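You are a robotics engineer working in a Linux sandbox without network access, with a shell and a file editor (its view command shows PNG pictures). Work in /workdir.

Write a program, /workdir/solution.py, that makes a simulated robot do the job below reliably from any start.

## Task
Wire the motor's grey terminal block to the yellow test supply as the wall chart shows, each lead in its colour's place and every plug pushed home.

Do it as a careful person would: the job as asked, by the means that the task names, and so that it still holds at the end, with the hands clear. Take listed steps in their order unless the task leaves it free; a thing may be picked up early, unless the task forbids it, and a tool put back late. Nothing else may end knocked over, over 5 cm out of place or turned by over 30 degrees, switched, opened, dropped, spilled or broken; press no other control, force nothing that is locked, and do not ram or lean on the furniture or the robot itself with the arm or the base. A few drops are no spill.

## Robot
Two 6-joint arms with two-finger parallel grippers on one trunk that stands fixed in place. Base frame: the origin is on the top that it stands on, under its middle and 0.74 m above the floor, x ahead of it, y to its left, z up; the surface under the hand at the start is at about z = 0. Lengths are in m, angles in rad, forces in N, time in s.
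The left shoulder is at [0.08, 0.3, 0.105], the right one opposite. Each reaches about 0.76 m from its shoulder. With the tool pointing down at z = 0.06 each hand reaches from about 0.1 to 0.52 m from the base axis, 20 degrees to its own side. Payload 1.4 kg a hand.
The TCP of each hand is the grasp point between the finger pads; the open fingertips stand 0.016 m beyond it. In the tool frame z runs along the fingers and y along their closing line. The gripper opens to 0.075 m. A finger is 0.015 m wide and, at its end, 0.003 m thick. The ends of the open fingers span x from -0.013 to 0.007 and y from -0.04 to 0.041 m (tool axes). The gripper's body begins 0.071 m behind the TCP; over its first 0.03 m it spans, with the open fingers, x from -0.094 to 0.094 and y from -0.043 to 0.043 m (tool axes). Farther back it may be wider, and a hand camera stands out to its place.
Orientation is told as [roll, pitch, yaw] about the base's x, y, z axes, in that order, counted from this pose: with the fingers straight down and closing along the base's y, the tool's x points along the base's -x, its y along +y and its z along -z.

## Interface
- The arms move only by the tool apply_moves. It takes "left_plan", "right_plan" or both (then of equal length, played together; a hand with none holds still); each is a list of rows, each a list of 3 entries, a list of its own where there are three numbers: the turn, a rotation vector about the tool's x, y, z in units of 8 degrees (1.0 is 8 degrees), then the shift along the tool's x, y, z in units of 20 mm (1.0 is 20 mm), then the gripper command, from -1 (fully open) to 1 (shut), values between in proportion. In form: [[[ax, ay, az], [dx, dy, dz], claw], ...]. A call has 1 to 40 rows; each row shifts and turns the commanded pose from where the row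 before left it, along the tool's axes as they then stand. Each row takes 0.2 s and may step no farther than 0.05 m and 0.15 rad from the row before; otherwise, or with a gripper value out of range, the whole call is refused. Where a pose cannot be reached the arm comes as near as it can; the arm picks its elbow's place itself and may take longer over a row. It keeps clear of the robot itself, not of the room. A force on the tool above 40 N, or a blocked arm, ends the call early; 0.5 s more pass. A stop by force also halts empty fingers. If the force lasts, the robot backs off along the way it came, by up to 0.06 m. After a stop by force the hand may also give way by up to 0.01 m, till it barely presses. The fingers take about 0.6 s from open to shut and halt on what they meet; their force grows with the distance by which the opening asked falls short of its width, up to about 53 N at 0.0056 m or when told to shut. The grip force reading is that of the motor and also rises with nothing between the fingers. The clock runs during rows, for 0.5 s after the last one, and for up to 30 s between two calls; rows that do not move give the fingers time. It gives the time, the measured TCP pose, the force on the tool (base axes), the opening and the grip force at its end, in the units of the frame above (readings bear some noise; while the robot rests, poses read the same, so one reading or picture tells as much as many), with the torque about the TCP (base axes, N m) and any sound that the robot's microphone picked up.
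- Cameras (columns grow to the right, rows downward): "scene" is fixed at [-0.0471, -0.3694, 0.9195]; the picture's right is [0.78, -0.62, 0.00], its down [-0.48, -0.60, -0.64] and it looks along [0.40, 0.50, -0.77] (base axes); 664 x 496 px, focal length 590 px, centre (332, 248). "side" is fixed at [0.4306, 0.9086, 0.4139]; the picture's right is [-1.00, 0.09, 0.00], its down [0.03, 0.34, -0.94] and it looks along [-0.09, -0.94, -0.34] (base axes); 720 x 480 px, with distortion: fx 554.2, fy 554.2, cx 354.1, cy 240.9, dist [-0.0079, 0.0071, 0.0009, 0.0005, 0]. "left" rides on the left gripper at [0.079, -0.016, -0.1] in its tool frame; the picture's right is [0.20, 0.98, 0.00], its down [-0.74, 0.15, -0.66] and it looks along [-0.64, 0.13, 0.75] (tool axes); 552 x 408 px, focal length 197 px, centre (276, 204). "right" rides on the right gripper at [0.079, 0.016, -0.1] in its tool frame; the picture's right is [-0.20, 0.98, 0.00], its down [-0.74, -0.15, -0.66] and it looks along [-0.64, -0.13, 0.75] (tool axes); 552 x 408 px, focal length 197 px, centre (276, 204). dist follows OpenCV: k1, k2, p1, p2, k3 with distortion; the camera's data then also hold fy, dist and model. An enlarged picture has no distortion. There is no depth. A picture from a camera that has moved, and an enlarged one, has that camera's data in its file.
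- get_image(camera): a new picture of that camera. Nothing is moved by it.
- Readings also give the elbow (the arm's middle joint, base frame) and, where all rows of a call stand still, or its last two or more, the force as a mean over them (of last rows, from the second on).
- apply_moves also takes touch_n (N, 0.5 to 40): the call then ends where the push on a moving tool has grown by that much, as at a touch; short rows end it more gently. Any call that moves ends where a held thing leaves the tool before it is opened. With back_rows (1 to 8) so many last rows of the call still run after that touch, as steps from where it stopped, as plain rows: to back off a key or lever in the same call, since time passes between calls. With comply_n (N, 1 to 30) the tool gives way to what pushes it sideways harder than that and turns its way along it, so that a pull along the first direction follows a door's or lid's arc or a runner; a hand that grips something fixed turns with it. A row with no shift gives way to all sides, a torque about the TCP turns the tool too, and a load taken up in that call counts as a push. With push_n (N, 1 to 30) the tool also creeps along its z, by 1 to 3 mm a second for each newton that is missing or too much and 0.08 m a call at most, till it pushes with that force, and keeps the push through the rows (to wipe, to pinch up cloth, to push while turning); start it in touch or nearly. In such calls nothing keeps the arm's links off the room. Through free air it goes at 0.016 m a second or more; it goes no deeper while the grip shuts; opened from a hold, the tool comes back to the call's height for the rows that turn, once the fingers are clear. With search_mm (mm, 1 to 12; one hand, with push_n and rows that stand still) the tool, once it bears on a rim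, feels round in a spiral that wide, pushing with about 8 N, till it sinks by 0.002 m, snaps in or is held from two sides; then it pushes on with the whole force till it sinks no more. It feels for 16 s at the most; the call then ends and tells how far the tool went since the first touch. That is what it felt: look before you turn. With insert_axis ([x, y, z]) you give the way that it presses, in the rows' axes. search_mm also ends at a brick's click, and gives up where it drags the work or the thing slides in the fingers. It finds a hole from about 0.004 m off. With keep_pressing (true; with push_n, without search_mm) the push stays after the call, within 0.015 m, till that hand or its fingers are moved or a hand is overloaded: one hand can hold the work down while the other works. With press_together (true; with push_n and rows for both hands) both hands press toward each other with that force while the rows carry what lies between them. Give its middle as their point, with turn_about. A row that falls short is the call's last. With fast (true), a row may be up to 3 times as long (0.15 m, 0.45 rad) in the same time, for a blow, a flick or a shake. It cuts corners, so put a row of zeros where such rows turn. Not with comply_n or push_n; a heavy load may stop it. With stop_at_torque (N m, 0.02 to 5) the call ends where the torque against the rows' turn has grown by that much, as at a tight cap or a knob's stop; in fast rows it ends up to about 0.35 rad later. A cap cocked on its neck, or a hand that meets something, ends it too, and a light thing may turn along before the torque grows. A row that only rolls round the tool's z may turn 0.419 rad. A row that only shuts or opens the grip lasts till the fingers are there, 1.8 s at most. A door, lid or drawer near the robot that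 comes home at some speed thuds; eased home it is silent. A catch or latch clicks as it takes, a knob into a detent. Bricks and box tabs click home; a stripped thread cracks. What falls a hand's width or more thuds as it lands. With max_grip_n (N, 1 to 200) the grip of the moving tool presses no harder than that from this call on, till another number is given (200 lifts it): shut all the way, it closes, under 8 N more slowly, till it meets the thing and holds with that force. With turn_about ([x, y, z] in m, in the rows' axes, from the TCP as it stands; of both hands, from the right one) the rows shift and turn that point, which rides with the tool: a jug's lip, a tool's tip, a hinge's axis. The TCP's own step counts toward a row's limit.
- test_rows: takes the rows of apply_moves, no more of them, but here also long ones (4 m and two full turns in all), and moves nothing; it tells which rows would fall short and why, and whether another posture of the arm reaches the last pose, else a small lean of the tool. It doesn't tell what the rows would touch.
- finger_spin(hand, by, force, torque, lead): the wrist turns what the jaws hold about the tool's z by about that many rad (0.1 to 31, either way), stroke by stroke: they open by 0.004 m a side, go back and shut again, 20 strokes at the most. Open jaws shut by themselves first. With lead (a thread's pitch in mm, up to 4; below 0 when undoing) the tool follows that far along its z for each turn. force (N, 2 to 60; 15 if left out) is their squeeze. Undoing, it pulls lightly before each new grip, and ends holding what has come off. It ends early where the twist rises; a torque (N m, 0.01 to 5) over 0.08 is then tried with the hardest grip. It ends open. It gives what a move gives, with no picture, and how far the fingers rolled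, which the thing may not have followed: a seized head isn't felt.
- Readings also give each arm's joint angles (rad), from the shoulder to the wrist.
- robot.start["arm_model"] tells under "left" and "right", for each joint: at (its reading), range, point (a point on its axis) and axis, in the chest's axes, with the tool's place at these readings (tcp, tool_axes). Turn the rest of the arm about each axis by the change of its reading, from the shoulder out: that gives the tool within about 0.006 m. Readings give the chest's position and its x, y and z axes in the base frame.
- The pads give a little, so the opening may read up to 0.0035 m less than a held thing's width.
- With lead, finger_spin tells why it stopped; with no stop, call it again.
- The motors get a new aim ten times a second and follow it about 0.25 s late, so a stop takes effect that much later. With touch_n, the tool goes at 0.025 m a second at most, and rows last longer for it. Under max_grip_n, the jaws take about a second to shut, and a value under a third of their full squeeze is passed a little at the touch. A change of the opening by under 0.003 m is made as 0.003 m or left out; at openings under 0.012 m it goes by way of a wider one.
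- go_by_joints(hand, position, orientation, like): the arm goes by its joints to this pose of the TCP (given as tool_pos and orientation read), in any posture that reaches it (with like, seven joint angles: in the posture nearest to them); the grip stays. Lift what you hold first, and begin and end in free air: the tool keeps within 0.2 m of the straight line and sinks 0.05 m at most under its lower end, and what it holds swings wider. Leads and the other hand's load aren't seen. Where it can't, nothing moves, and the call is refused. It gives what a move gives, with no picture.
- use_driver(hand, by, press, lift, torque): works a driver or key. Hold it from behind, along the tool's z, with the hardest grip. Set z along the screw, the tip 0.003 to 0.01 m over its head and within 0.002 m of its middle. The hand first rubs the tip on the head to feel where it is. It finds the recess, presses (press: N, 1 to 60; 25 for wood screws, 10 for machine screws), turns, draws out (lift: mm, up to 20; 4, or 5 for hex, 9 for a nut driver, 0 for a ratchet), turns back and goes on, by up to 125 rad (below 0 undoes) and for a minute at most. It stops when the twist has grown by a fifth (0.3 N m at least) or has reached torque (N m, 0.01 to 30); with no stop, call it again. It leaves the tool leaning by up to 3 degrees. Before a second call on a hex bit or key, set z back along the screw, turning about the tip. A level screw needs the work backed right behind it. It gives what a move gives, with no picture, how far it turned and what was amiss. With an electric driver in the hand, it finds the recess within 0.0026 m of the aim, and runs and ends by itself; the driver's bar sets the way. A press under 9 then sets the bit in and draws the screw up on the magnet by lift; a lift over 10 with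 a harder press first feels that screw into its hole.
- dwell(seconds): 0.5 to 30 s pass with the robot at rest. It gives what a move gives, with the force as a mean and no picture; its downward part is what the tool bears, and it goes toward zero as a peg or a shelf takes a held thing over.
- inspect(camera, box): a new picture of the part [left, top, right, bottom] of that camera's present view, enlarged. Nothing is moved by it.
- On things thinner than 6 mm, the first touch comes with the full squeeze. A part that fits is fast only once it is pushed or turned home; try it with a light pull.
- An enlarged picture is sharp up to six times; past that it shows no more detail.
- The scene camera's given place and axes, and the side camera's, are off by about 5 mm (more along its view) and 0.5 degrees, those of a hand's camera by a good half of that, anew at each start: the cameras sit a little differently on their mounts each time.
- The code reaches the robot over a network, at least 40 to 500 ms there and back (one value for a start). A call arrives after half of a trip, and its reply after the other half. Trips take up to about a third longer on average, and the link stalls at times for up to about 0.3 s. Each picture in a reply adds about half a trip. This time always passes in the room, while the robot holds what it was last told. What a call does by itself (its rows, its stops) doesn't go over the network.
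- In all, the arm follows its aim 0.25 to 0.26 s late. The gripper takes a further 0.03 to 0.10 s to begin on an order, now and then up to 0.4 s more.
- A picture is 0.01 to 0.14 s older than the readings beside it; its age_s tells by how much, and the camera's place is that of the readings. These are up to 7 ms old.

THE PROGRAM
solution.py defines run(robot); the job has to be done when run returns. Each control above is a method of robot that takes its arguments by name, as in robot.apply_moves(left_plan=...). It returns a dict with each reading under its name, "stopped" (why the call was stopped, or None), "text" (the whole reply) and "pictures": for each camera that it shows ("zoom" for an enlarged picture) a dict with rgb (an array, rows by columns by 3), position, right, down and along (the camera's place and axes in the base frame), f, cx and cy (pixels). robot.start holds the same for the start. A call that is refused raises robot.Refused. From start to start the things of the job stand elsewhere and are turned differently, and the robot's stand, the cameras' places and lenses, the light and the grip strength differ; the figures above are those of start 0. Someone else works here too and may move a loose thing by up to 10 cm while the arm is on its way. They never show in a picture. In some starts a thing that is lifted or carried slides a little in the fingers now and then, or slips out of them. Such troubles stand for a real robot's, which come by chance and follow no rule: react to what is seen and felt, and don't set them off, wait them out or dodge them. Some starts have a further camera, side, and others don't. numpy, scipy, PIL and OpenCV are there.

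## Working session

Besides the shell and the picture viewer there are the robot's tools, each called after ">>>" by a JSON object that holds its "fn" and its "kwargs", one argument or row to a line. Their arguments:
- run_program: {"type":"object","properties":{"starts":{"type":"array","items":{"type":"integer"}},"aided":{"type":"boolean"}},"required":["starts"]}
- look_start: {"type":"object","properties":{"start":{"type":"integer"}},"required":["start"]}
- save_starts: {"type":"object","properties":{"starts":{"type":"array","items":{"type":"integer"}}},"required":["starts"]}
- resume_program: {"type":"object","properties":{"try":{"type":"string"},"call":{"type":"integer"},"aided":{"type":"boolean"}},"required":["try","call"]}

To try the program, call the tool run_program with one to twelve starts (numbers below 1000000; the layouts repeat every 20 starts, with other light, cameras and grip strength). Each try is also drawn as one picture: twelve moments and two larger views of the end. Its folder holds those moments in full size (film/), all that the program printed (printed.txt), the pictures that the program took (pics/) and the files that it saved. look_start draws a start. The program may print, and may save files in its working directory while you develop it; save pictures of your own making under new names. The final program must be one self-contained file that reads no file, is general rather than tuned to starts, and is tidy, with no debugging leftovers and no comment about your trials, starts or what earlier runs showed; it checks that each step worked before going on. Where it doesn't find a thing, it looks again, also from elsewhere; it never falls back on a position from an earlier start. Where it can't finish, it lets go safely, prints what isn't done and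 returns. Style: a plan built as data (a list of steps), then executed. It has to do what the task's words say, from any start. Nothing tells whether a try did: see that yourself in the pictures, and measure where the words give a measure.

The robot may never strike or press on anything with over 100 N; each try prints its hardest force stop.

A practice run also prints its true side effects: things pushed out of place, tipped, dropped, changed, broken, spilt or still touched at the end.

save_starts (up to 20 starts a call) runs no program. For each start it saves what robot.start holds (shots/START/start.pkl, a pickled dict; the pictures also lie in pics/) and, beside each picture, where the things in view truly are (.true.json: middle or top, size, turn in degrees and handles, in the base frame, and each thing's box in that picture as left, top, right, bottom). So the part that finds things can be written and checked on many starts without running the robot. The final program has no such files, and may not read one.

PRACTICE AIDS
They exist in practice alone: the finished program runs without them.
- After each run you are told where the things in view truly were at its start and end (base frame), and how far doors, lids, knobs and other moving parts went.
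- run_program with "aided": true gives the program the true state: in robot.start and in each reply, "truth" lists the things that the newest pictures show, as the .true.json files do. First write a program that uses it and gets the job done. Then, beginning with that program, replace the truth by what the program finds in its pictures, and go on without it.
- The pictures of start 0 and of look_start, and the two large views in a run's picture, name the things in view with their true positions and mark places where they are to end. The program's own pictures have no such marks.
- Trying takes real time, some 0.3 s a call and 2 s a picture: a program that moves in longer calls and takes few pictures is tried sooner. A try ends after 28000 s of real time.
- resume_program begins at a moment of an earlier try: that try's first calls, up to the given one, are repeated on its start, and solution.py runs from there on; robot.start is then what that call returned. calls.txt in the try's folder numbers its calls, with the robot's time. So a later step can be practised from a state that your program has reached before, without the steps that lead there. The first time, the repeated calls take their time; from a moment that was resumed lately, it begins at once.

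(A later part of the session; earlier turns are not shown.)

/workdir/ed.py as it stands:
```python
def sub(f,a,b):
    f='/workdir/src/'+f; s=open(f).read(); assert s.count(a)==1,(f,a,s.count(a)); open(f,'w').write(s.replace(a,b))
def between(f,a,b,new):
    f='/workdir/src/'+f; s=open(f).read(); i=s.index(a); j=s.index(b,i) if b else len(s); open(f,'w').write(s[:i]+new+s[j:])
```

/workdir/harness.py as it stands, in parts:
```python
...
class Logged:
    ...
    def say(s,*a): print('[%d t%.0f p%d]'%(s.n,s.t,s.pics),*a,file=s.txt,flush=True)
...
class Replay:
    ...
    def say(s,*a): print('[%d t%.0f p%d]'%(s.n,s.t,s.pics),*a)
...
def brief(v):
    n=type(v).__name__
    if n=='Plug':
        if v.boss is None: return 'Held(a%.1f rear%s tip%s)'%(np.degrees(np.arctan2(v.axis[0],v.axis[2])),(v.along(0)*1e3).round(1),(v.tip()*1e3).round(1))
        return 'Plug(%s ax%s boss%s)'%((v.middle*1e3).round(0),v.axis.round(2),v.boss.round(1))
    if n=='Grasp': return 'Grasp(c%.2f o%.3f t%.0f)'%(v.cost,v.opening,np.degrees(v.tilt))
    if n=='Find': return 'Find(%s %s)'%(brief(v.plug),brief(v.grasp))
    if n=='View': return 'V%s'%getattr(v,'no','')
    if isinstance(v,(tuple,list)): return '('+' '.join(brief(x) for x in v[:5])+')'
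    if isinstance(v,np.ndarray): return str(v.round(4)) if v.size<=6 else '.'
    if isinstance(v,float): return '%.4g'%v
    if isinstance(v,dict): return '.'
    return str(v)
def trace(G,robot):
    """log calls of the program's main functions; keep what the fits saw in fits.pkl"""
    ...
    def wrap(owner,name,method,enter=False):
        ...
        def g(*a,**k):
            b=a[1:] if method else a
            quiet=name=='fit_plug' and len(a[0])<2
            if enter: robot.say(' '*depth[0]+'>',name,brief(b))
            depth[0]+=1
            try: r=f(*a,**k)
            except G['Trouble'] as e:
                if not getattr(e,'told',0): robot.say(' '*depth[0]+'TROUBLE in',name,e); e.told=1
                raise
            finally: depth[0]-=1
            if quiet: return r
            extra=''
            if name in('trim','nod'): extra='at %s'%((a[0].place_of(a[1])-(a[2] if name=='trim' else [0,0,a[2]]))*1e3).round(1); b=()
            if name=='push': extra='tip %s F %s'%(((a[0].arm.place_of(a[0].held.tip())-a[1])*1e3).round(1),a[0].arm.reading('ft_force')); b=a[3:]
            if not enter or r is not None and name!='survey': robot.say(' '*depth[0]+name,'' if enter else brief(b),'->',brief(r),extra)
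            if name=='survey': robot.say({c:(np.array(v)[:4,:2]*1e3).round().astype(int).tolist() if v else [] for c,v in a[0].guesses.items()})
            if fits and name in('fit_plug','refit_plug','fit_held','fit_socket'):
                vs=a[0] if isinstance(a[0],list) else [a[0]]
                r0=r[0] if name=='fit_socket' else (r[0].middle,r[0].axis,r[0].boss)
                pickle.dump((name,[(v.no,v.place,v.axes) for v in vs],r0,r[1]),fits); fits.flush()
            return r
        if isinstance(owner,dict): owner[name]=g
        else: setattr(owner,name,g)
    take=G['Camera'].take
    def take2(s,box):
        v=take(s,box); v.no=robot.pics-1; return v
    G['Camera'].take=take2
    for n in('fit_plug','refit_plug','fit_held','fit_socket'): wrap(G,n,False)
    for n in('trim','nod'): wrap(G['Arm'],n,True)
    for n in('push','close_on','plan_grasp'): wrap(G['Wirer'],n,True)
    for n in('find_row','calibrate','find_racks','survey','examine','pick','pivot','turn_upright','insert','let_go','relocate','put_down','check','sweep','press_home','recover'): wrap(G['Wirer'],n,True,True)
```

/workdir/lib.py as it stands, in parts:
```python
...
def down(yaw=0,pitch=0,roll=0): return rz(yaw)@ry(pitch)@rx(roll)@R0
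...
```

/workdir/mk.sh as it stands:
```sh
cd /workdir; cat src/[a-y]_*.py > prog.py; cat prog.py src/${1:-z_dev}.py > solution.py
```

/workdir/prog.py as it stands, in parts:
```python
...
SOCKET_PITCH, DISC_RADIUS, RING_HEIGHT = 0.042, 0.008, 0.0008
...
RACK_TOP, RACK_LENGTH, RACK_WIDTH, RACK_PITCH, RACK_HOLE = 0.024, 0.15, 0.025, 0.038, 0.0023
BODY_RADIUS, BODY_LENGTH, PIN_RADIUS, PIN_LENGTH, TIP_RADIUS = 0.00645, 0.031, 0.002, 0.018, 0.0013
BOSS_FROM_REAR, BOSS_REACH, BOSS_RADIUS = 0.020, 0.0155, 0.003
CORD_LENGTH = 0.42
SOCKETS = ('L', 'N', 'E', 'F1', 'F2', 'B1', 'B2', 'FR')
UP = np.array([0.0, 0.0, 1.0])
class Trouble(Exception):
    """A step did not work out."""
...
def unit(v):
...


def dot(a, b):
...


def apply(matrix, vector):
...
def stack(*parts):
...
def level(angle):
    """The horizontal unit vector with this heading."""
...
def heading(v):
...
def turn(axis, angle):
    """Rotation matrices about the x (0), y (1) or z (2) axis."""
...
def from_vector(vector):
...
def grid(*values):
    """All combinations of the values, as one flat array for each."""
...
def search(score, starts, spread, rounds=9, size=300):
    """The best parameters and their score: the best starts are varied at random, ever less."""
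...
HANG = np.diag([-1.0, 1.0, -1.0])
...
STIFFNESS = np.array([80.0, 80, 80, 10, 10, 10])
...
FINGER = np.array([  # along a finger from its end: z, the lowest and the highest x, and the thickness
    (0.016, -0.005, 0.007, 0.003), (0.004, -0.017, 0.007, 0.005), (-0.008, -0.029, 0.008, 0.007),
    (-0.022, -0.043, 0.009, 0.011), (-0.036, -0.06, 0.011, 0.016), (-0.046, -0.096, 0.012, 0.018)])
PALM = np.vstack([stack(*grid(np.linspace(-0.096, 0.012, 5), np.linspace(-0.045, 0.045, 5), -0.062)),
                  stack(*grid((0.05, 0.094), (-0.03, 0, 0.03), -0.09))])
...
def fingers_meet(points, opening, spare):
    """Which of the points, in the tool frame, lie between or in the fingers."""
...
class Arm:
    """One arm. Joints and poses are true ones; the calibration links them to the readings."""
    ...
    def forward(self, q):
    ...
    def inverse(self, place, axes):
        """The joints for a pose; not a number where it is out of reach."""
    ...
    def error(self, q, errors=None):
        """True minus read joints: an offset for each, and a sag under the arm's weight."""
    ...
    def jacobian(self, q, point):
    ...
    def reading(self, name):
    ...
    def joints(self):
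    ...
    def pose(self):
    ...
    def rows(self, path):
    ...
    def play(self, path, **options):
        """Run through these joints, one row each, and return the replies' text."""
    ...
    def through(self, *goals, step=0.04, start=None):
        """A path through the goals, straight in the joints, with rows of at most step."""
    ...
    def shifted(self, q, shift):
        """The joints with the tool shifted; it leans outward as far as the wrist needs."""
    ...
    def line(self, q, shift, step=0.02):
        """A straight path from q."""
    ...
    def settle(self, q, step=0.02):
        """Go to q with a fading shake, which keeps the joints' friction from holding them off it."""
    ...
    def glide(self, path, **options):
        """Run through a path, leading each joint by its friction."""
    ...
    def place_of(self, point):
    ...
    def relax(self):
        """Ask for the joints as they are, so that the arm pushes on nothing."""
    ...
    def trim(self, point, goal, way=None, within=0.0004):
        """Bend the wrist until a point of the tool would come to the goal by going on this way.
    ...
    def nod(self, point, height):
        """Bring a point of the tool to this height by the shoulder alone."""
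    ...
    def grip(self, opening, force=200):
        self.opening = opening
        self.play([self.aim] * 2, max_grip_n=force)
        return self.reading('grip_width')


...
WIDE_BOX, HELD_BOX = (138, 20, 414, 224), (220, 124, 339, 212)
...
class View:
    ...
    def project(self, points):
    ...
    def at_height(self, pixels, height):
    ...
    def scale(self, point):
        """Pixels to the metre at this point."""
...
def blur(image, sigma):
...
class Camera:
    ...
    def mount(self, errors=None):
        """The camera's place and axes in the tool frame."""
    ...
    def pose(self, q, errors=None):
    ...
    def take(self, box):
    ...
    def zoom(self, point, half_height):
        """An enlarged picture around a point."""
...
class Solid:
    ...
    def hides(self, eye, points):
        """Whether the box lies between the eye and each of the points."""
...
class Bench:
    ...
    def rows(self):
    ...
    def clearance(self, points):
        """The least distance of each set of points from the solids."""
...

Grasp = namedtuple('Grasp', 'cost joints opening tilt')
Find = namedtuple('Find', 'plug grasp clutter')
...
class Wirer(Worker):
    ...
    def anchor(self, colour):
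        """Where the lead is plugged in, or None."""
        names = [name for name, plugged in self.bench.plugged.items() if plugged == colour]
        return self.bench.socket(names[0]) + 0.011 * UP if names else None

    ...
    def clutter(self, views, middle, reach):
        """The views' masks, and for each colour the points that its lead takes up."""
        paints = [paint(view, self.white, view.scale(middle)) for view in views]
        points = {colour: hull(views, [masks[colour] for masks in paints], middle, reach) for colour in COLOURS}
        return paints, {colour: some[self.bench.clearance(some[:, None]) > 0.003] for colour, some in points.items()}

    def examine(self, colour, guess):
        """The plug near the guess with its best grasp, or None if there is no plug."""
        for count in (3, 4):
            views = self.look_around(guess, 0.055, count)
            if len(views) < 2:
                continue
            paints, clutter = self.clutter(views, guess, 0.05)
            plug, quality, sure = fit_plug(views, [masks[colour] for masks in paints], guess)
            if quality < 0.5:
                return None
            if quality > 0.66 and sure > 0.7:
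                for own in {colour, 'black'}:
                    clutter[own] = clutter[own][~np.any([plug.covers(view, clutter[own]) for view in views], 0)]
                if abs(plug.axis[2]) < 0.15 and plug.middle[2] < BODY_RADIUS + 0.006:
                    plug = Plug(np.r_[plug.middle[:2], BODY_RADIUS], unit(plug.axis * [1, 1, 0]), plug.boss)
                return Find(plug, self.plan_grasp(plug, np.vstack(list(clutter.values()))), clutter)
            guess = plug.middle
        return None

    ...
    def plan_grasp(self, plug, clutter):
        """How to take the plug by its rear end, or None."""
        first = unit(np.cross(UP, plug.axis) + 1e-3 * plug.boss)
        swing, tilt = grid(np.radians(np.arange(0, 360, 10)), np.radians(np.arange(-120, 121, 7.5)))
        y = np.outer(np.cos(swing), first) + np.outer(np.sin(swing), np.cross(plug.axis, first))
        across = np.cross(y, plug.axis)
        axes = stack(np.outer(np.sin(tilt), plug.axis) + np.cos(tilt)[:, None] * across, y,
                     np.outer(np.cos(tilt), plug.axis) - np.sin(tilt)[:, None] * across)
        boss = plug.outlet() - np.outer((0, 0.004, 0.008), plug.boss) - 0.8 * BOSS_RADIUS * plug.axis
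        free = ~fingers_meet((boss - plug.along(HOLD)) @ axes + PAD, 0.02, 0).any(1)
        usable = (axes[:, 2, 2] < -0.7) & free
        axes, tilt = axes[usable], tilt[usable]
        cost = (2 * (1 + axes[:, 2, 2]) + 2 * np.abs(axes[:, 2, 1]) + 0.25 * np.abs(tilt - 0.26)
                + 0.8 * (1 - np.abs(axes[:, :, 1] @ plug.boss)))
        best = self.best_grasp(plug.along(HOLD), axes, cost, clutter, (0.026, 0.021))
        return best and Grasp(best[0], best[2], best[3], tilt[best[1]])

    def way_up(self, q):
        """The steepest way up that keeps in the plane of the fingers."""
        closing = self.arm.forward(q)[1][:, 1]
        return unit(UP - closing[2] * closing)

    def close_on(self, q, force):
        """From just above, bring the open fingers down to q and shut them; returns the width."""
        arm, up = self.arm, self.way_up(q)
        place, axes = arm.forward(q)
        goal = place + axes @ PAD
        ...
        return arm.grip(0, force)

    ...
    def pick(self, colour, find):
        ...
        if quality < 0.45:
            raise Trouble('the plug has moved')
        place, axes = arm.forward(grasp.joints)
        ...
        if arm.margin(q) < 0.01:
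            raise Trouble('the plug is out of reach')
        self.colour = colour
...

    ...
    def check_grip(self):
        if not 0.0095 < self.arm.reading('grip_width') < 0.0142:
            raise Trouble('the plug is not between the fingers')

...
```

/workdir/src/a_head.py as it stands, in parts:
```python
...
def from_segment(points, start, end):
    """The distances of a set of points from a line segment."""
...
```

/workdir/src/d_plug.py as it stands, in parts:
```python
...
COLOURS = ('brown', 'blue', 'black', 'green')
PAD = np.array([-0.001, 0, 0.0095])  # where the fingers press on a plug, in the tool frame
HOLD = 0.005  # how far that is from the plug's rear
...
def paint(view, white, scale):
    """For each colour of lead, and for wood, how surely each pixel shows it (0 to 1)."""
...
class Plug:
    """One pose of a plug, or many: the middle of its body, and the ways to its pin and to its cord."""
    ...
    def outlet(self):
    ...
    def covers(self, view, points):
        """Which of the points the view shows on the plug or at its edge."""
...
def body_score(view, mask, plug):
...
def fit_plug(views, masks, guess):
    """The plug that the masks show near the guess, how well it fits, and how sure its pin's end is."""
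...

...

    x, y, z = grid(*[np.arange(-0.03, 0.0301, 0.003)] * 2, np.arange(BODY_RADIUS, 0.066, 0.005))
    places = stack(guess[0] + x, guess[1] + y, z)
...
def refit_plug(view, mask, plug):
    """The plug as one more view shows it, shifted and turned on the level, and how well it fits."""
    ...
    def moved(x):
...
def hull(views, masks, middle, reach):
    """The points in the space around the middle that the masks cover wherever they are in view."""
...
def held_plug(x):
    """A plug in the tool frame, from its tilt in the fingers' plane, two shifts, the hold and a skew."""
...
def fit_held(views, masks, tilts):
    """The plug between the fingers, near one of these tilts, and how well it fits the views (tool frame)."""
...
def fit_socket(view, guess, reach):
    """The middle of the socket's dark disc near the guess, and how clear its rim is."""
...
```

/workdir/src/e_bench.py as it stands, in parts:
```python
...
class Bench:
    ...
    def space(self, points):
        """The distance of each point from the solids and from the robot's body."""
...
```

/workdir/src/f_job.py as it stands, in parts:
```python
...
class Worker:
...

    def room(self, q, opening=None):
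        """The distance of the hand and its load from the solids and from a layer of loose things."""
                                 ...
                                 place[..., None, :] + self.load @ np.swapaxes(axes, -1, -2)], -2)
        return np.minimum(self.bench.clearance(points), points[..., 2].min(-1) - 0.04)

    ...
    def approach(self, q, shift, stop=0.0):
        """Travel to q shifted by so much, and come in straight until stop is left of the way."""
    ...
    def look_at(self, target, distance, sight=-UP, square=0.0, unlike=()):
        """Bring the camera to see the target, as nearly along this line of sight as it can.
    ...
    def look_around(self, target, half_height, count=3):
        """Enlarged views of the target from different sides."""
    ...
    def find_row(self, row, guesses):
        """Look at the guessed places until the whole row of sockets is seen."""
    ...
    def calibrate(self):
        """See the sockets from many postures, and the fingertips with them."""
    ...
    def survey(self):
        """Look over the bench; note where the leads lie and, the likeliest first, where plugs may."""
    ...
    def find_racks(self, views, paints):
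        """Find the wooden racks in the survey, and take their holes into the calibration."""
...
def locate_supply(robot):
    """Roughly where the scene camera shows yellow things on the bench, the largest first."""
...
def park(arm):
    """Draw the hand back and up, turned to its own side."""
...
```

```bash
cd /workdir; git init -q 2>/dev/null; rm -f src/g_wirer.py.bak; cp src/g_wirer.py /tmp/g_old.py; rm src/g_wirer.py
cat > src/g_handler.py <<'E'
# ---------------------------------------------------------------------------- handling the leads

Grasp = namedtuple('Grasp', 'cost joints opening tilt')
Find = namedtuple('Find', 'plug grasp crossed')


def axes_around(axis):
    """Steep tool axes whose fingers close across this axis, and the axis' tilt in their plane."""
    first = unit(np.cross(UP, axis) + [1e-3, 0, 0])
    swing, tilt = grid(np.radians(np.arange(0, 360, 10)), np.radians(np.arange(-120, 121, 7.5)))
    y = unit(np.outer(np.cos(swing), first) + np.outer(np.sin(swing), np.cross(axis, first)))
    across = np.cross(y, axis)
    axes = stack(np.outer(np.sin(tilt), axis) + np.cos(tilt)[:, None] * across, y,
                 np.outer(np.cos(tilt), axis) - np.sin(tilt)[:, None] * across)
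    steep = axes[:, 2, 2] < -0.7
    return Rotation.from_matrix(axes[steep]).as_matrix(), tilt[steep]


def spaced(points, gap, count):
    """The first points that keep this gap from one another."""
    chosen = []
    for point in points:
        if len(chosen) < count and all(np.linalg.norm((point - other)[:2]) > gap for other in chosen):
            chosen.append(point)
    return chosen


class Handler(Worker):
    """Picks plugs up, and moves leads by their cords."""

    def __init__(self, robot, hand):
        super().__init__(robot, hand)
        self.colour = self.held = self.cord_side = None
        self.tried = {colour: [] for colour in COLOURS}

    def anchor(self, colour):
        """Where the lead is plugged in, or None."""
        names = [name for name, plugged in self.bench.plugged.items() if plugged == colour]
        return self.bench.socket(names[0]) + 0.011 * UP if names else None

    def tension(self, colour, points, trail=0.0):
        """How far the points lie beyond what the lead easily spans, held so far from its loose end."""
        anchor = self.anchor(colour)
        if anchor is None:
            return np.zeros(points.shape[:-1])
        return np.maximum(np.linalg.norm(points - anchor, axis=-1) - 0.8 * (CORD_LENGTH - trail), 0)

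    def crowding(self, points, colour, reach):
        """How near the leads of other colours lie to each of the points, from 0 to 1."""
        leads = np.vstack([self.leads[other] for other in COLOURS if other != colour] + [[9, 9, 9]])
        return np.maximum(1 - cKDTree(leads[:, :2]).query(points[..., :2])[0] / reach, 0)

    def failures(self, colour, points):
        """How often the lead was reached for at each of the points, and still lies there."""
        return sum(np.linalg.norm((points - other)[..., :2], axis=-1) < 0.015 for other in self.tried[colour])

    def clutter(self, views, middle, reach):
        """The views' masks, and for each colour the points that its lead takes up."""
        paints = [paint(view, self.white, view.scale(middle)) for view in views]
        points = {colour: hull(views, [masks[colour] for masks in paints], middle, reach) for colour in COLOURS}
        return paints, {colour: some[self.bench.space(some) > 0.003] for colour, some in points.items()}

    def examine(self, colour, guess):
        """The plug near the guess with its best grasp, or None if there is no plug."""
        for count in (3, 4):
            views = self.look_around(guess, 0.055, count)
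            if len(views) < 2:
                continue
            paints, clutter = self.clutter(views, guess, 0.05)
            plug, quality, sure = fit_plug(views, [masks[colour] for masks in paints], guess)
            if quality < 0.5:
                return None
            if quality > 0.66 and sure > 0.7:
                for own in {colour, 'black'}:
                    clutter[own] = clutter[own][~np.any([plug.covers(view, clutter[own]) for view in views], 0)]
                if abs(plug.axis[2]) < 0.15 and plug.middle[2] < BODY_RADIUS + 0.006:
                    plug = Plug(np.r_[plug.middle[:2], BODY_RADIUS], unit(plug.axis * [1, 1, 0]), plug.boss)
                points = np.vstack(list(clutter.values()))
                over = from_segment(points, plug.along(0) + 0.007 * UP, plug.tip() + 0.004 * UP) < 0.006
                return Find(plug, self.plan_grasp(plug, points), over.sum() > 8)
            guess = plug.middle
        return None

    def find_plugs(self, colour):
        """The lead's loose plugs, as far as they are found."""
        known = [self.bench.socket(name) for name in self.bench.plugged]
        finds, loose = [], 2 if self.anchor(colour) is None else 1
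        for guess in self.guesses[colour][:4]:
            find = self.examine(colour, guess) if len(finds) < loose else None
            if find and all(np.linalg.norm((find.plug.middle - other)[:2]) > 0.012 for other in known):
                known.append(find.plug.middle)
                finds.append(find)
        return finds

    def best_grasp(self, point, axes, tilts, cost, clutter, openings):
        """Of the tool's axes with the pads at the point, the cheapest with room for the fingers."""
        arm = self.arm
        places = point - apply(axes, PAD)
        ends = stack(*grid(FINGER[0, 1:3], (-0.01, 0.01), FINGER[0, 0]))
        sunk = np.maximum(-(places[:, None] + ends @ np.swapaxes(axes, 1, 2))[..., 2].min(1), 0)
        places = places + sunk[:, None] * UP
        q = arm.inverse(places, axes)
        margin = np.minimum(arm.margin(q), arm.margin(arm.inverse(places + 0.03 * UP, axes)))
        cost = (cost + 2 * (1 + axes[:, 2, 2]) + 2 * np.abs(axes[:, 2, 1]) + 150 * sunk
                + 5 * np.maximum(0.12 - margin, 0) + 3 * np.maximum(1.1 - q[:, 2], 0))
        best = None
        usable = np.flatnonzero((margin > 0.04) & (sunk < 0.0035))
        for k, (worse, opening) in product(usable[np.argsort(cost[usable])][:150], enumerate(openings)):
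            outline = arm.outline(q[k], opening)
            room = min(self.bench.clearance(outline), outline[-len(PALM):, 2].min() - 0.012)
            caught = fingers_meet((clutter - places[k]) @ axes[k], opening, 0.0015).sum()
            total = cost[k] + 0.4 * worse + caught / 8 + 300 * max(0.005 - room, 0)
            if room > 0.0015 and caught < 16 and (best is None or total < best.cost):
                best = Grasp(total, q[k], opening, tilts[k])
        return best

    def plan_grasp(self, plug, clutter):
        """How to take the plug by its rear end, or None."""
        axes, tilts = axes_around(plug.axis)
        boss = plug.outlet() - np.outer((0, 0.004, 0.008), plug.boss) - 0.8 * BOSS_RADIUS * plug.axis
        free = ~fingers_meet((boss - plug.along(HOLD)) @ axes + PAD, 0.02, 0).any(1)
        cost = 0.25 * np.abs(tilts - 0.26) + 0.8 * (1 - np.abs(axes[:, :, 1] @ plug.boss))
        return self.best_grasp(plug.along(HOLD), axes[free], tilts[free], cost[free], clutter, (0.026, 0.021))

    def way_up(self, q):
        """The steepest way up that keeps in the plane of the fingers."""
        closing = self.arm.forward(q)[1][:, 1]
        return unit(UP - closing[2] * closing)

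    def reach_for(self, grasp):
        self.arm.grip(grasp.opening)
        self.approach(grasp.joints, 0.07 * self.way_up(grasp.joints), stop=0.03)

    def close_on(self, q):
        """From just above, bring the open fingers down to q and shut them; returns the width."""
        arm, up = self.arm, self.way_up(q)
        place, axes = arm.forward(q)
        goal = place + axes @ PAD
        arm.settle(arm.shifted(q, 0.026 * up))
        for within, above in ((0.001, 0.006), (0.0006, -0.005 if goal[2] < 0.011 else 0)):
            arm.trim(PAD, goal, up, within)
            arm.glide(arm.line(arm.aim, up * ((goal - arm.place_of(PAD))[2] / up[2] + above), step=0.006))
        return arm.grip(0, 20)

    def rise(self, height, aside=0 * UP):
        """Lift the fingers' ends to this height."""
        q = self.arm.joints()
        lift = max(height - self.arm.place_of(PAD)[2], 0.005)
        self.arm.glide(self.arm.line(q, lift * self.way_up(q) + aside))

    def pick(self, colour, find):
        """Take the plug by its rear end and lift it, drawing it from under a cord that crosses it."""
        arm, (plug, grasp, crossed) = self.arm, find
        self.tried[colour].append(plug.middle)
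        self.reach_for(grasp)
        view = self.camera.zoom(plug.middle, 0.035)
        seen, quality = refit_plug(view, paint(view, self.white, view.scale(plug.middle))[colour], plug)
        if quality < 0.45:
            raise Trouble('the plug has moved')
        place, axes = arm.forward(grasp.joints)
        spin = turn(2, heading(seen.axis) - heading(plug.axis))
        q = arm.inverse(seen.along(HOLD) + spin @ (place - plug.along(HOLD)), spin @ axes)
        if arm.margin(q) < 0.01:
            raise Trouble('the plug is out of reach')
        self.close_on(q)
        self.check_grip()
        self.colour, self.cord_side = colour, np.sign(plug.boss @ axes[:, 1])
        self.take_hold(held_plug(np.array([grasp.tilt, 0, 0, HOLD, 0])))
        back = -0.045 * plug.axis * [1, 1, 0]
        if crossed and self.bench.clearance(arm.outline(q, 0.013) + back + 0.015 * UP) > 0.005:
            with suppress(Trouble):
                self.rise(plug.middle[2] + 0.015, back)
        self.rise(0.09)
        self.check_grip()
        self.tried[colour].pop()

    def take_hold(self, held):
        self.held = held
        self.load = np.array([held.tip(), held.along(BODY_LENGTH)])

    def check_grip(self):
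        if not 0.0095 < self.arm.reading('grip_width') < 0.0142:
            raise Trouble('the plug is not between the fingers')

    def follow_cord(self, colour, plug):
        """The lead's points and how far along it they lie from the plug, or from a loose end."""
        points, anchor = self.leads[colour], self.anchor(colour)
        if len(points) < 10:
            raise Trouble('the lead is not found')
        gaps = distance_matrix(points, points)
        steps = gaps * np.where(gaps > 0.012, 3, 1)

        def along(start):
            away = np.linalg.norm((points - start)[:, :2], axis=1)
            return away.min() + dijkstra(steps, indices=np.argmin(away))

        if plug:
            return points, along(plug.outlet())
        reach = along(points[np.argmax((gaps < 0.1).sum(1))] if anchor is None else anchor)
        return points, along(points[np.argmax(reach * (reach < 1.2 * CORD_LENGTH))])

    def plan_pinch(self, colour, guess):
        """How to take the cord near the guess, or None."""
        views = self.look_around(guess, 0.045)
        if len(views) < 2:
            return None
        clutter = self.clutter(views, guess, 0.04)[1]
        own, grasps = clutter.pop(colour), []
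        away = np.linalg.norm((own - guess)[:, :2], axis=1)
        for point in spaced(own[np.argsort(away)][:np.sum(away < 0.025)], 0.006, 10):
            near = own[np.linalg.norm((own - point)[:, :2], axis=1) < 0.009]
            middle = near.mean(0)
            spreads, ways = np.linalg.eigh(np.cov(near[:, :2].T, bias=True))
            if len(near) < 10 or spreads[0] > 0.0022 ** 2 or spreads[1] < 0.0035 ** 2:
                continue
            axis = np.r_[ways[:, 1], 0]
            others = np.vstack([*clutter.values(), own[np.abs((own - middle) @ np.cross(UP, axis)) > 0.006]])
            axes, tilts = axes_around(axis)
            cost = 20 * np.linalg.norm((middle - guess)[:2]) + 4 * np.abs(axes[:, 2, 1])
            pad = np.r_[middle[:2], max(middle[2] - 0.004, BODY_RADIUS)]
            grasps.append(self.best_grasp(pad, axes, tilts, cost, others, (0.02,)))
        return min(filter(None, grasps), key=lambda grasp: grasp.cost, default=None)

    def fetch(self, colour, plug):
        """Take the cord near a plug that cannot be taken itself, and lay that end down in the open."""
        arm = self.arm
        points, trails = self.follow_cord(colour, plug)
        out = np.linalg.norm(points - arm.base, axis=1)
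        cost = (10 * np.abs(trails - 0.06) + 100 * np.maximum(0.035 - trails, 0)
                + 60 * np.maximum(np.abs(out - 0.33) - 0.16, 0) + 100 * np.maximum(0.025 - self.bench.space(points), 0)
                + self.crowding(points, colour, 0.02) + self.failures(colour, points))
        for guess in spaced(points[np.argsort(cost)], 0.03, 3):
            self.tried[colour].append(guess)
            grasp = self.plan_pinch(colour, guess)
            if grasp:
                break
        else:
            raise Trouble('the cord cannot be taken')
        trail = min(trails[np.argmin(np.linalg.norm(points - guess, axis=1))], CORD_LENGTH / 2)
        self.reach_for(grasp)
        if not 0.001 < self.close_on(grasp.joints) < 0.0055:
            raise Trouble('the cord is not between the fingers')
        self.colour = colour
        self.rise(min(trail, 0.08) + 0.07)
        self.lay_down(trail)

    def lay_down(self, trail=0.0):
        """Put down in the open the plug that is held, or that trails the fingers by so much cord."""
        arm, bench, colour = self.arm, self.bench, self.colour
        out, yaw, way = grid(np.arange(0.2, 0.39, 0.03), np.radians(np.arange(-90, 91, 6)), np.arange(8) * np.pi / 4)
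        spots = arm.base + out[:, None] * level(yaw)
        hang = min(trail, 0.08)
        ends, above = spots + hang * level(way), spots + (hang + 0.06) * UP
        rest = self.anchor(colour)
        rest = np.vstack([self.leads[colour], arm.place_of(PAD)]).mean(0) if rest is None else rest
        axes = turn(2, yaw + arm.aim[5]) @ HANG
        low = 0.012 + 0 * yaw if self.held is None else np.maximum(0.012, 0.003 - axes[:, 2] @ (self.held.tip() - PAD))
        q = arm.inverse(ends + low[:, None] * UP - apply(axes, PAD), axes)
        cost = (40 * np.maximum(0.07 - bench.space(spots), 0) + 60 * np.maximum(0.05 - bench.space(ends), 0)
                + 2 * self.crowding(spots, colour, 0.06) + 30 * self.tension(colour, above, trail)
                + 4 * np.linalg.norm(spots - bench.middle(), axis=1) + 1.5 * np.linalg.norm(spots - arm.place_of(PAD), axis=1)
                - 0.5 * dot(level(way), unit(rest - spots)) + 20 * np.maximum(0.1 - arm.margin(q), 0))
        best = np.argmin(cost)
        self.approach(q[best], above[best] - ends[best])
        self.let_go()

    def let_go(self):
        self.arm.relax()
        self.arm.grip(0.026)
        self.held, self.colour, self.load = None, None, np.zeros((0, 3))
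        self.rise(max(0.09, self.arm.place_of(PAD)[2] + 0.04))

    def recover(self):
        """Lay down what the hand still holds, or else set it down where it is, and lift the hand."""
        arm = self.arm
        if self.colour and arm.reading('grip_width') > 0.001:
            with suppress(Trouble, arm.robot.Refused):
                self.rise(0.12)
                return self.lay_down()
            with suppress(Trouble, arm.robot.Refused):
                arm.glide(arm.line(arm.joints(), -max(self.room(arm.joints(), layer=0), 0.002) * UP))
        with suppress(Trouble, arm.robot.Refused):
            self.let_go()


E
cat > src/h_wirer.py <<'E'
# ---------------------------------------------------------------------------- plugging in

PIVOT_HEIGHT = 0.009


def upright_axes(axis, roll):
    """The tool's axes with which an axis in the tool points straight down, for each roll."""
    hung = HANG @ axis
    return turn(2, roll) @ from_vector(unit(np.cross(hung, -UP) + 1e-12) * np.arccos(-hung[2])) @ HANG


def tilt_of(held):
    return np.arctan2(held.axis[0], held.axis[2])


class Wirer(Handler):
    """Turns plugs upright and plugs them in."""

    def __init__(self, robot, hand):
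        super().__init__(robot, hand)
        self.held_views = []

    def see_held(self, box, tilts, least, fresh=False):
        """Measure how the plug sits in the fingers, from this view and the earlier ones."""
        self.check_grip()
        view = self.camera.take(box).moved(*self.camera.mount())
        self.held_views = ([] if fresh else self.held_views[-2:]) + [view]
        masks = [paint(view, self.white, 2.5 * view.scale(PAD))[self.colour] for view in self.held_views]
        held, quality = fit_held(self.held_views, masks, np.radians(tilts))
        if quality > least:
            self.take_hold(held)
        return quality > least

    def pivot_path(self, face, inward, side, leans, slants):
        """The joints that bring the pin to the rack's face and sweep it from one slant to the next."""
        share = np.array([0, 0, 0.15, 0.35, 0.55, 0.72, 0.87, 1])
        lean, slant = (np.interp(share, (0, 1), ends)[:, None] for ends in (leans, slants))
        x, z = side * (np.cos(lean) * inward - np.sin(lean) * UP), -np.cos(lean) * UP - np.sin(lean) * inward
        axes = stack(x, np.cross(z, x), z)
        lever = np.linalg.norm(self.held.tip() - PAD)
        pads = face + PIVOT_HEIGHT * UP - PIN_RADIUS * inward - lever * (np.sin(slant) * inward - np.cos(slant) * UP)
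        pads[0] -= 0.012 * inward
        return self.arm.inverse(pads - apply(axes, PAD), axes)

    def plan_pivot(self, target):
        """The best path on any rack that turns the plug in the fingers to the target tilt."""
        arm, tilt, best = self.arm, tilt_of(self.held), None
        side, sweep = (1 if tilt > target else -1), abs(tilt - target)
        firsts = [slant for slant in np.radians([45, 55, 35, 65, 25]) if abs(side * tilt - slant) < 0.9]
        for rack, facing, along, (worse, first), last in product(
                self.bench.racks, (-1, 1), np.arange(-0.06, 0.061, 0.01), enumerate(firsts[:3]), np.radians([12, 24])):
            first = min(first, last + sweep)
            inward = facing * level(rack.pose[3] + np.pi / 2)
            face = rack.pose[:3] * [1, 1, 0] + along * level(rack.pose[3]) - RACK_WIDTH / 2 * inward
            path = self.pivot_path(face, inward, side, (side * tilt - first, side * target - last), (first, last))
            margin = arm.margin(path).min()
            if margin < 0.05:
                continue
            outline = arm.outline(path, 0.013)
            room = min(self.bench.clearance(outline).min(), outline[..., 2].min() - 0.008)
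            ground = face - np.outer(np.arange(-0.01, 0.05, 0.01), inward)
            cost = (10 * max(0.2 - margin, 0) + 100 * max(0.02 - room, 0) + 3 * max(1.1 - path[:, 2].min(), 0)
                    + 0.3 * worse + 50 * self.tension(self.colour, face)
                    + 2 * self.crowding(ground, self.colour, 0.03).max() + 2 * np.linalg.norm(face - arm.place_of(PAD)))
            if room > 0.004 and (best is None or cost < best[0]):
                best = cost, path, inward
        if best is None:
            raise Trouble('no rack can be reached to turn the plug on')
        return best[1:]

    def pivot(self, target):
        """Lean the pin on a rack with a light grip, so that the plug turns in the fingers."""
        arm = self.arm
        path, inward = self.plan_pivot(target)
        self.approach(path[0], 0.06 * UP)
        arm.grip(0, 6)
        force, lift, before = 0.0, 0.0, path[0]
        for count, q in enumerate((*path[1:], path[-1], path[-1])):
            place, axes = arm.forward(before)
            miss, rates = place + axes @ PAD - arm.place_of(PAD), inward @ arm.jacobian(q, PAD)
            force = np.clip(force + 0.8 * miss @ inward / (rates @ (rates / STIFFNESS)) + (count == 1), 0, 8 * (count > 0))
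            lift = np.clip(lift + 0.5 * miss[2], -0.008, 0.008)
            arm.glide(arm.through(before, arm.shifted(q, lift * UP), step=0.008, start=before)[::-1][:2][::-1], force * rates)
            before = q
        arm.relax()
        arm.grip(0)
        self.take_hold(held_plug(np.array([target, 0, 0, HOLD, 0])))
        arm.glide(arm.line(arm.joints(), 0.005 * UP - 0.015 * inward))
        self.rise(0.1)

    def plan_insertion(self, held, socket):
        """The cost and the tool's axes for putting the plug, held like this, into the socket."""
        arm = self.arm
        axes = upright_axes(held.axis, np.radians(np.arange(0, 360, 5)))
        hover, touch, home = (arm.inverse(socket + height * UP - apply(axes, held.tip()), axes)
                              for height in (0.02, 0, -PIN_LENGTH))
        margin = np.min([arm.margin(q) for q in (hover, touch, home)], 0)
        room = self.bench.clearance(arm.outline(home, 0.026))
        cord = self.cord_side * axes[:, :, 1] @ self.bench.front()
        rim = socket + DISC_RADIUS * level(np.arange(8) * np.pi / 4) + 0.002 * UP
        cost = (1 - cord + 15 * np.maximum(0.15 - margin, 0) + 100 * np.maximum(0.01 - room, 0)
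                + 8 * np.maximum(1.25 - touch[:, 2], 0) + 3 * self.bench.hides(self.camera.pose(touch)[0][:, None], rim).mean(1))
        cost[(margin < 0.04) | (room < 0.003) | (touch[:, 2] < 1.0)] = np.inf
        return cost.min(), axes[np.argmin(cost)]

    def turn_upright(self, name):
        """Turn the plug in the fingers until the socket can be reached with it upright."""
        socket = self.bench.socket(name)
        targets = np.radians([16, 20, 24, 28, 32, 36])
        costs = [np.mean([self.plan_insertion(held_plug(np.array([target + off, 0, 0, HOLD, 0])), socket)[0]
                          for off in (-0.06, 0.06)]) + 4 * target for target in targets]
        for tries_left in (3, 2, 1, 0):
            for again in (False, True):
                if again:
                    self.rise(0.14, 0.3 * (self.bench.middle() - self.arm.place_of(PAD)) * [1, 1, 0])
                if self.see_held(HAND_BOX, np.arange(-110, 111, 4), 0.6, fresh=True) or tries_left == 3:
                    break
            else:
                raise Trouble('the plug is not seen in the fingers')
            if 0.08 < tilt_of(self.held) < 0.72 and self.plan_insertion(self.held, socket)[0] < np.inf:
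                return
            if tries_left:
                self.pivot(targets[np.argmin(costs)])
        raise Trouble('the plug does not turn upright')

    def see_socket(self, socket):
        """Where the socket shows from here; where it was known to be if it is hidden."""
        seen, quality = fit_socket(self.camera.zoom(socket, 0.02), socket, 0.006)
        return seen if quality > 0.3 else socket

    def see_pin(self, fresh=False):
        tilts = np.degrees(tilt_of(self.held)) + np.arange(-24, 25, 3)
        return self.see_held(HELD_BOX, tilts, 0.35, fresh)

    def hover(self, socket):
        """Settle with the pin above the socket."""
        arm = self.arm
        cost, axes = self.plan_insertion(self.held, socket)
        if cost == np.inf:
            raise Trouble('the socket is out of reach')
        q = arm.inverse(socket - axes @ self.held.tip(), axes)
        q[1] += 0.02 / arm.jacobian(q, self.held.tip())[2, 1]
        if np.abs(q - arm.aim).max() > 0.3:
            self.approach(q, 0.015 * UP + 0.07 * self.bench.front())
        arm.settle(q)

    def sweep(self, socket):
        """Draw the pin closely over the socket, to brush off a cord that may lie on it."""
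        arm, tip, front = self.arm, self.held.tip(), self.bench.front()
        arm.nod(tip, socket[2] + 0.015)
        arm.glide(arm.line(arm.joints(), -0.018 * front))
        arm.nod(tip, socket[2] + 0.001)
        arm.glide(arm.line(arm.joints(), 0.06 * front, step=0.008))
        self.rise(arm.place_of(PAD)[2] + 0.025)

    def push(self, socket, axes, forces):
        """Push down along the pin with each force in turn; tells whether the plug snapped home."""
        arm, tip = self.arm, self.held.tip()
        for force in forces:
            q = arm.inverse(np.r_[socket[:2], arm.place_of(tip)[2]] - axes @ tip, axes)
            goal = q - force * arm.jacobian(q, tip)[2] / STIFFNESS
            if 'snap' in arm.play(arm.through(goal, step=0.008) + [goal]):
                return True
        return False

    def peck(self, socket, bias):
        """Set the pin on the socket's mouth and push; returns whether it went home, and its aim's error."""
        arm, tip = self.arm, self.held.tip()
        arm.nod(tip, socket[2] + 0.007)
        for _ in range(3):
            socket = self.see_socket(socket)
            if not arm.trim(tip, socket + bias):
                break
        arm.nod(tip, socket[2] - 0.005, tries=1)
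        place, axes = arm.pose()
        view, landed = self.camera.zoom(socket, 0.02), place + axes @ tip
        home = self.push(landed, axes, (8, 13, 16, 16))
        if home or arm.place_of(tip)[2] < socket[2] - 0.009:
            home |= self.push(socket + bias, axes, (19, 22) if home else (20, 24, 27, 30, 32, 34))
            home |= self.push(socket + bias, axes, (15, 6, 0, -3, 0))
            if not home:
                raise Trouble('the plug does not snap home')
            return True, bias
        self.push(landed, axes, (5, 0))
        arm.relax()
        self.check_grip()
        seen, quality = fit_socket(view, socket, 0.005)
        truly = view.at_height(view.project(landed), socket[2] + RING_HEIGHT)
        return False, ((landed - truly + (seen - socket) * (quality > 0.3)) * [1, 1, 0]).clip(-0.004, 0.004)

    def insert(self, name):
        """Guide the upright plug into the socket by eye, push it home and let go."""
        socket = self.bench.socket(name)
        for again in (False, True):
            if again:
                self.sweep(socket)
            for fresh in (True, False):
                self.hover(socket)
                if not self.see_pin(fresh):
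                    raise Trouble('the plug is not seen in the fingers')
                socket = self.see_socket(socket)
            self.arm.trim(self.held.tip(), socket)
            self.arm.nod(self.held.tip(), socket[2] + 0.007)
            self.see_pin()
            away = level(heading(socket - self.camera.whole.place))
            bias = 0.001 * away
            for guess in (0, 0, 0.0015, -0.0015):
                home, bias = self.peck(socket, bias + guess * away)
                if home:
                    self.bench.plugged[name] = self.colour
                    return self.let_go()
        raise Trouble('the pin does not find the socket')

    def wire(self, colour, name):
        """Try to put a loose plug of this lead into the socket, or else to bring one within reach."""
        self.survey()
        finds = self.find_plugs(colour)
        usable = [find for find in finds if find.grasp and self.failures(colour, find.plug.middle) < 2]
        if not usable:
            return self.fetch(colour, finds[len(self.tried[colour]) % len(finds)].plug if finds else None)
        self.pick(colour, min(usable, key=lambda find: find.grasp.cost + find.crossed + 3 * find.plug.axis[2]
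                              + 2 * self.failures(colour, find.plug.middle)))
        self.turn_upright(name)
        self.insert(name)

    def check(self, colour, name):
        """Look whether the plug stands home in its socket; if not, it counts as loose again."""
        middle, views, sights = self.bench.socket(name) + BODY_LENGTH / 2 * UP, [], []
        del self.bench.plugged[name]
        for aside in (-0.4, 0.4):
            sights.append(self.look_at(middle, 0.17, unit(np.array([0.9, aside, -1])), unlike=[s for s in sights if s is not None]))
            views.append(self.camera.zoom(middle, 0.035))
        masks = [blur(paint(view, self.white, view.scale(middle))[colour], 0.0007 * view.scale(middle)) for view in views]
        gap, quality = fit_standing(views, masks, middle)
        if quality > 0.4 and gap < 0.004:
            self.bench.plugged[name] = colour


E
cat >> src/d_plug.py <<'E'
def fit_standing(views, masks, middle):
    """How much higher than with its middle here an upright plug shows, and how well it fits."""
    def score(x):
        plug = Plug(middle + x, -UP + 0 * x, None)
        return np.mean([body_score(view, mask, plug) for view, mask in zip(views, masks)], 0) - 20 * np.hypot(x[:, 0], x[:, 1])

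    best, quality = search(score, stack(0.0, 0.0, np.arange(-0.003, PIN_LENGTH, 0.001)), [0.001] * 3)
    return best[2], quality


E
cat > src/i_plan.py <<'E'
# ---------------------------------------------------------------------------- the job

PLAN = [
    ('brown', 'L'), ('brown', 'F1'),
    ('green', 'E'), ('green', 'FR'),
    ('blue', 'N'), ('blue', 'B2'),
    ('black', 'B1'), ('black', 'F2'),
]
TRIES, TIME_LIMIT = 12, 6000


def set_up(robot):
    """Park the idle arm, and get the working arm to know the bench."""
    guesses = locate_supply(robot)
    park(Arm(robot, 'right'))
    wirer = Wirer(robot, 'left')
    supply = wirer.bench.supply
    wirer.find_row(supply, guesses)
    wirer.find_row(wirer.bench.block, [supply.pose[:3] + 0.245 * level(supply.pose[3])])
    wirer.calibrate()
    wirer.find_racks(*wirer.survey())
    return wirer


def execute(wirer, steps):
    """Do the steps; one that fails three times waits for the others. Checks all plugs at the end."""
    tries, plugged = Counter(), wirer.bench.plugged
    while wirer.arm.reply['t'] < TIME_LIMIT:
        waiting = [(colour, name) for colour, name in steps if name not in plugged and tries[name] < TRIES]
        if not waiting:
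            return
        colour, name = min(waiting, key=lambda step: tries[step[1]] // 3)
        tries[name] += 1
        try:
            wirer.wire(colour, name)
            if len(plugged) == len(steps):
                for name in SOCKETS:
                    wirer.check(plugged[name], name)
        except (Trouble, wirer.arm.robot.Refused) as trouble:
            print(f'{colour} to {name}: {trouble}')
            wirer.recover()


def main(robot):
    wirer = set_up(robot)
    execute(wirer, PLAN)
    for colour, name in PLAN:
        if name not in wirer.bench.plugged:
            print(f'Not done: the {colour} lead is not plugged into {name}.')
E
cat > src/z_dev.py <<'E'


import sys; sys.path.insert(0,'/workdir')
import harness
def run(robot):
    robot=harness.Logged(robot); harness.trace(globals(),robot)
    try: dev(robot)
    except Exception:
        import traceback; robot.say(traceback.format_exc())
    robot.say('END')
def dev(robot): main(robot)
TIME_LIMIT=3000
E
python3 - <<'E'
from ed import *
sub('f_job.py','def room(self, q, opening=None):','def room(self, q, opening=None, layer=0.04):')
sub('f_job.py','points[..., 2].min(-1) - 0.04)','points[..., 2].min(-1) - layer)')
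sub('h_wirer.py',"arm.glide(arm.through(before, arm.shifted(q, lift * UP), step=0.008, start=before)[::-1][:2][::-1], force * rates)",
 "goal = arm.shifted(q, lift * UP)\n            arm.glide([goal + share * (before - q) for share in (2 / 3, 1 / 3, 0)], force * rates)")
s=open('harness.py').read()
s=s.replace("return 'Find(%s %s)'%(brief(v.plug),brief(v.grasp))","return 'Find(%s %s%s)'%(brief(v.plug),brief(v.grasp),' CROSSED'*int(v.crossed))")
s=s.replace("for n in('push','close_on','plan_grasp'): wrap","for n in('push','close_on'): wrap")
s=s.replace("'let_go','relocate','put_down','check','sweep','press_home','recover')","'fetch','plan_pinch','lay_down','check','sweep','recover','wire','peck')")
s=s.replace("for n in('fit_plug','refit_plug','fit_held','fit_socket'): wrap","for n in('fit_plug','refit_plug','fit_held','fit_socket','fit_standing'): wrap")
s=s.replace("if fits and name in('fit_plug'","if name=='insert': robot.say('DONE',b[0])\n            if name=='find_racks': robot.say([x.pose for x in a[0].bench.rows()],a[0].arm.errors,a[0].camera.errors)\n            if fits and name in('fit_plug'")
open('harness.py','w').write(s)
E
bash mk.sh; python3 -c "import solution"; wc -l prog.py
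```

```text
1718 prog.py
```

```bash
cd /workdir; python3 - <<'E'
from ed import *
between('g_handler.py','    def pick(self, colour, find):','    def take_hold','''    def take(self, colour, find):
        """Grip the plug by its rear end."""
        arm, (plug, grasp, _) = self.arm, find
        self.reach_for(grasp)
        view = self.camera.zoom(plug.middle, 0.035)
        seen, quality = refit_plug(view, paint(view, self.white, view.scale(plug.middle))[colour], plug)
        if quality < 0.45:
            raise Trouble('the plug has moved')
        place, axes = arm.forward(grasp.joints)
        spin = turn(2, heading(seen.axis) - heading(plug.axis))
        q = arm.inverse(seen.along(HOLD) + spin @ (place - plug.along(HOLD)), spin @ axes)
        if arm.margin(q) < 0.01:
            raise Trouble('the plug is out of reach')
        self.close_on(q)
        self.check_grip()
        self.colour, self.cord_side = colour, np.sign(plug.boss @ axes[:, 1])
        self.take_hold(held_plug(np.array([grasp.tilt, 0, 0, HOLD, 0])))

    def pick(self, colour, find):
        """Take the plug and lift it, drawing it from under a cord that crosses it."""
        self.tried[colour].append(find.plug.middle)
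        self.take(colour, find)
        back = -0.045 * find.plug.axis * [1, 1, 0]
        if find.crossed and self.bench.clearance(self.arm.outline(self.arm.aim, 0.013) + back + 0.015 * UP) > 0.005:
            self.rise(find.plug.middle[2] + 0.015, back)
        self.rise(max(0.09, find.plug.middle[2] + 0.05))
        self.check_grip()
        self.tried[colour].pop()

''')
between('h_wirer.py','    def check(self, colour, name):',None,'''    def stands_home(self, colour, name):
        """Look whether the plug stands in its socket, all the way down."""
        top, views, sights = self.bench.socket(name) + BODY_LENGTH * UP, [], []
        middle = top - BODY_LENGTH / 2 * UP
        self.arm.grip(0)
        for aside in (-0.5, 0.5):
            sight = self.look_at(top, 0.17, unit(-self.bench.front() + aside * level(self.bench.block.pose[3]) - UP), unlike=sights)
            sights += [] if sight is None else [sight]
            views.append(self.camera.zoom(middle, 0.035))
        gap, quality = fit_standing(views, [paint(view, self.white, view.scale(top))[colour] for view in views], middle)
        return quality > 0.4 and gap < 0.004

    def check(self, colour, name):
        """Push the plug home again if it has risen; one that has come out counts as loose."""
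        if self.stands_home(colour, name):
            return
        socket = self.bench.socket(name)
        del self.bench.plugged[name]
        find = self.examine(colour, socket + 0.02 * UP)
        if find and find.plug.axis[2] < -0.9 and np.linalg.norm((find.plug.middle - socket)[:2]) < 0.006:
            self.bench.plugged[name] = colour
            if find.grasp:
                self.take(colour, find)
                self.arm.grip(0)
                place, axes = self.arm.pose()
                for forces in ((8, 16, 22, 26, 30), (15, 6, 0, -3, 0)):
                    self.push(place + axes @ self.held.tip(), axes, forces)
                self.let_go()


''')
sub('d_plug.py','np.arange(BODY_RADIUS, 0.066, 0.005))','np.arange(BODY_RADIUS, max(0.066, guess[2] + 0.02), 0.005))')
sub('d_plug.py','''    def score(x):
        plug = Plug(middle + x, -UP + 0 * x, None)
''','''    masks = [blur(mask, 0.0007 * view.scale(middle)) for view, mask in zip(views, masks)]

    def score(x):
        plug = Plug(middle + x, -UP + 0 * x, None)
''')
E
bash mk.sh; python3 -c "import solution"
```

```text
(no output)
```

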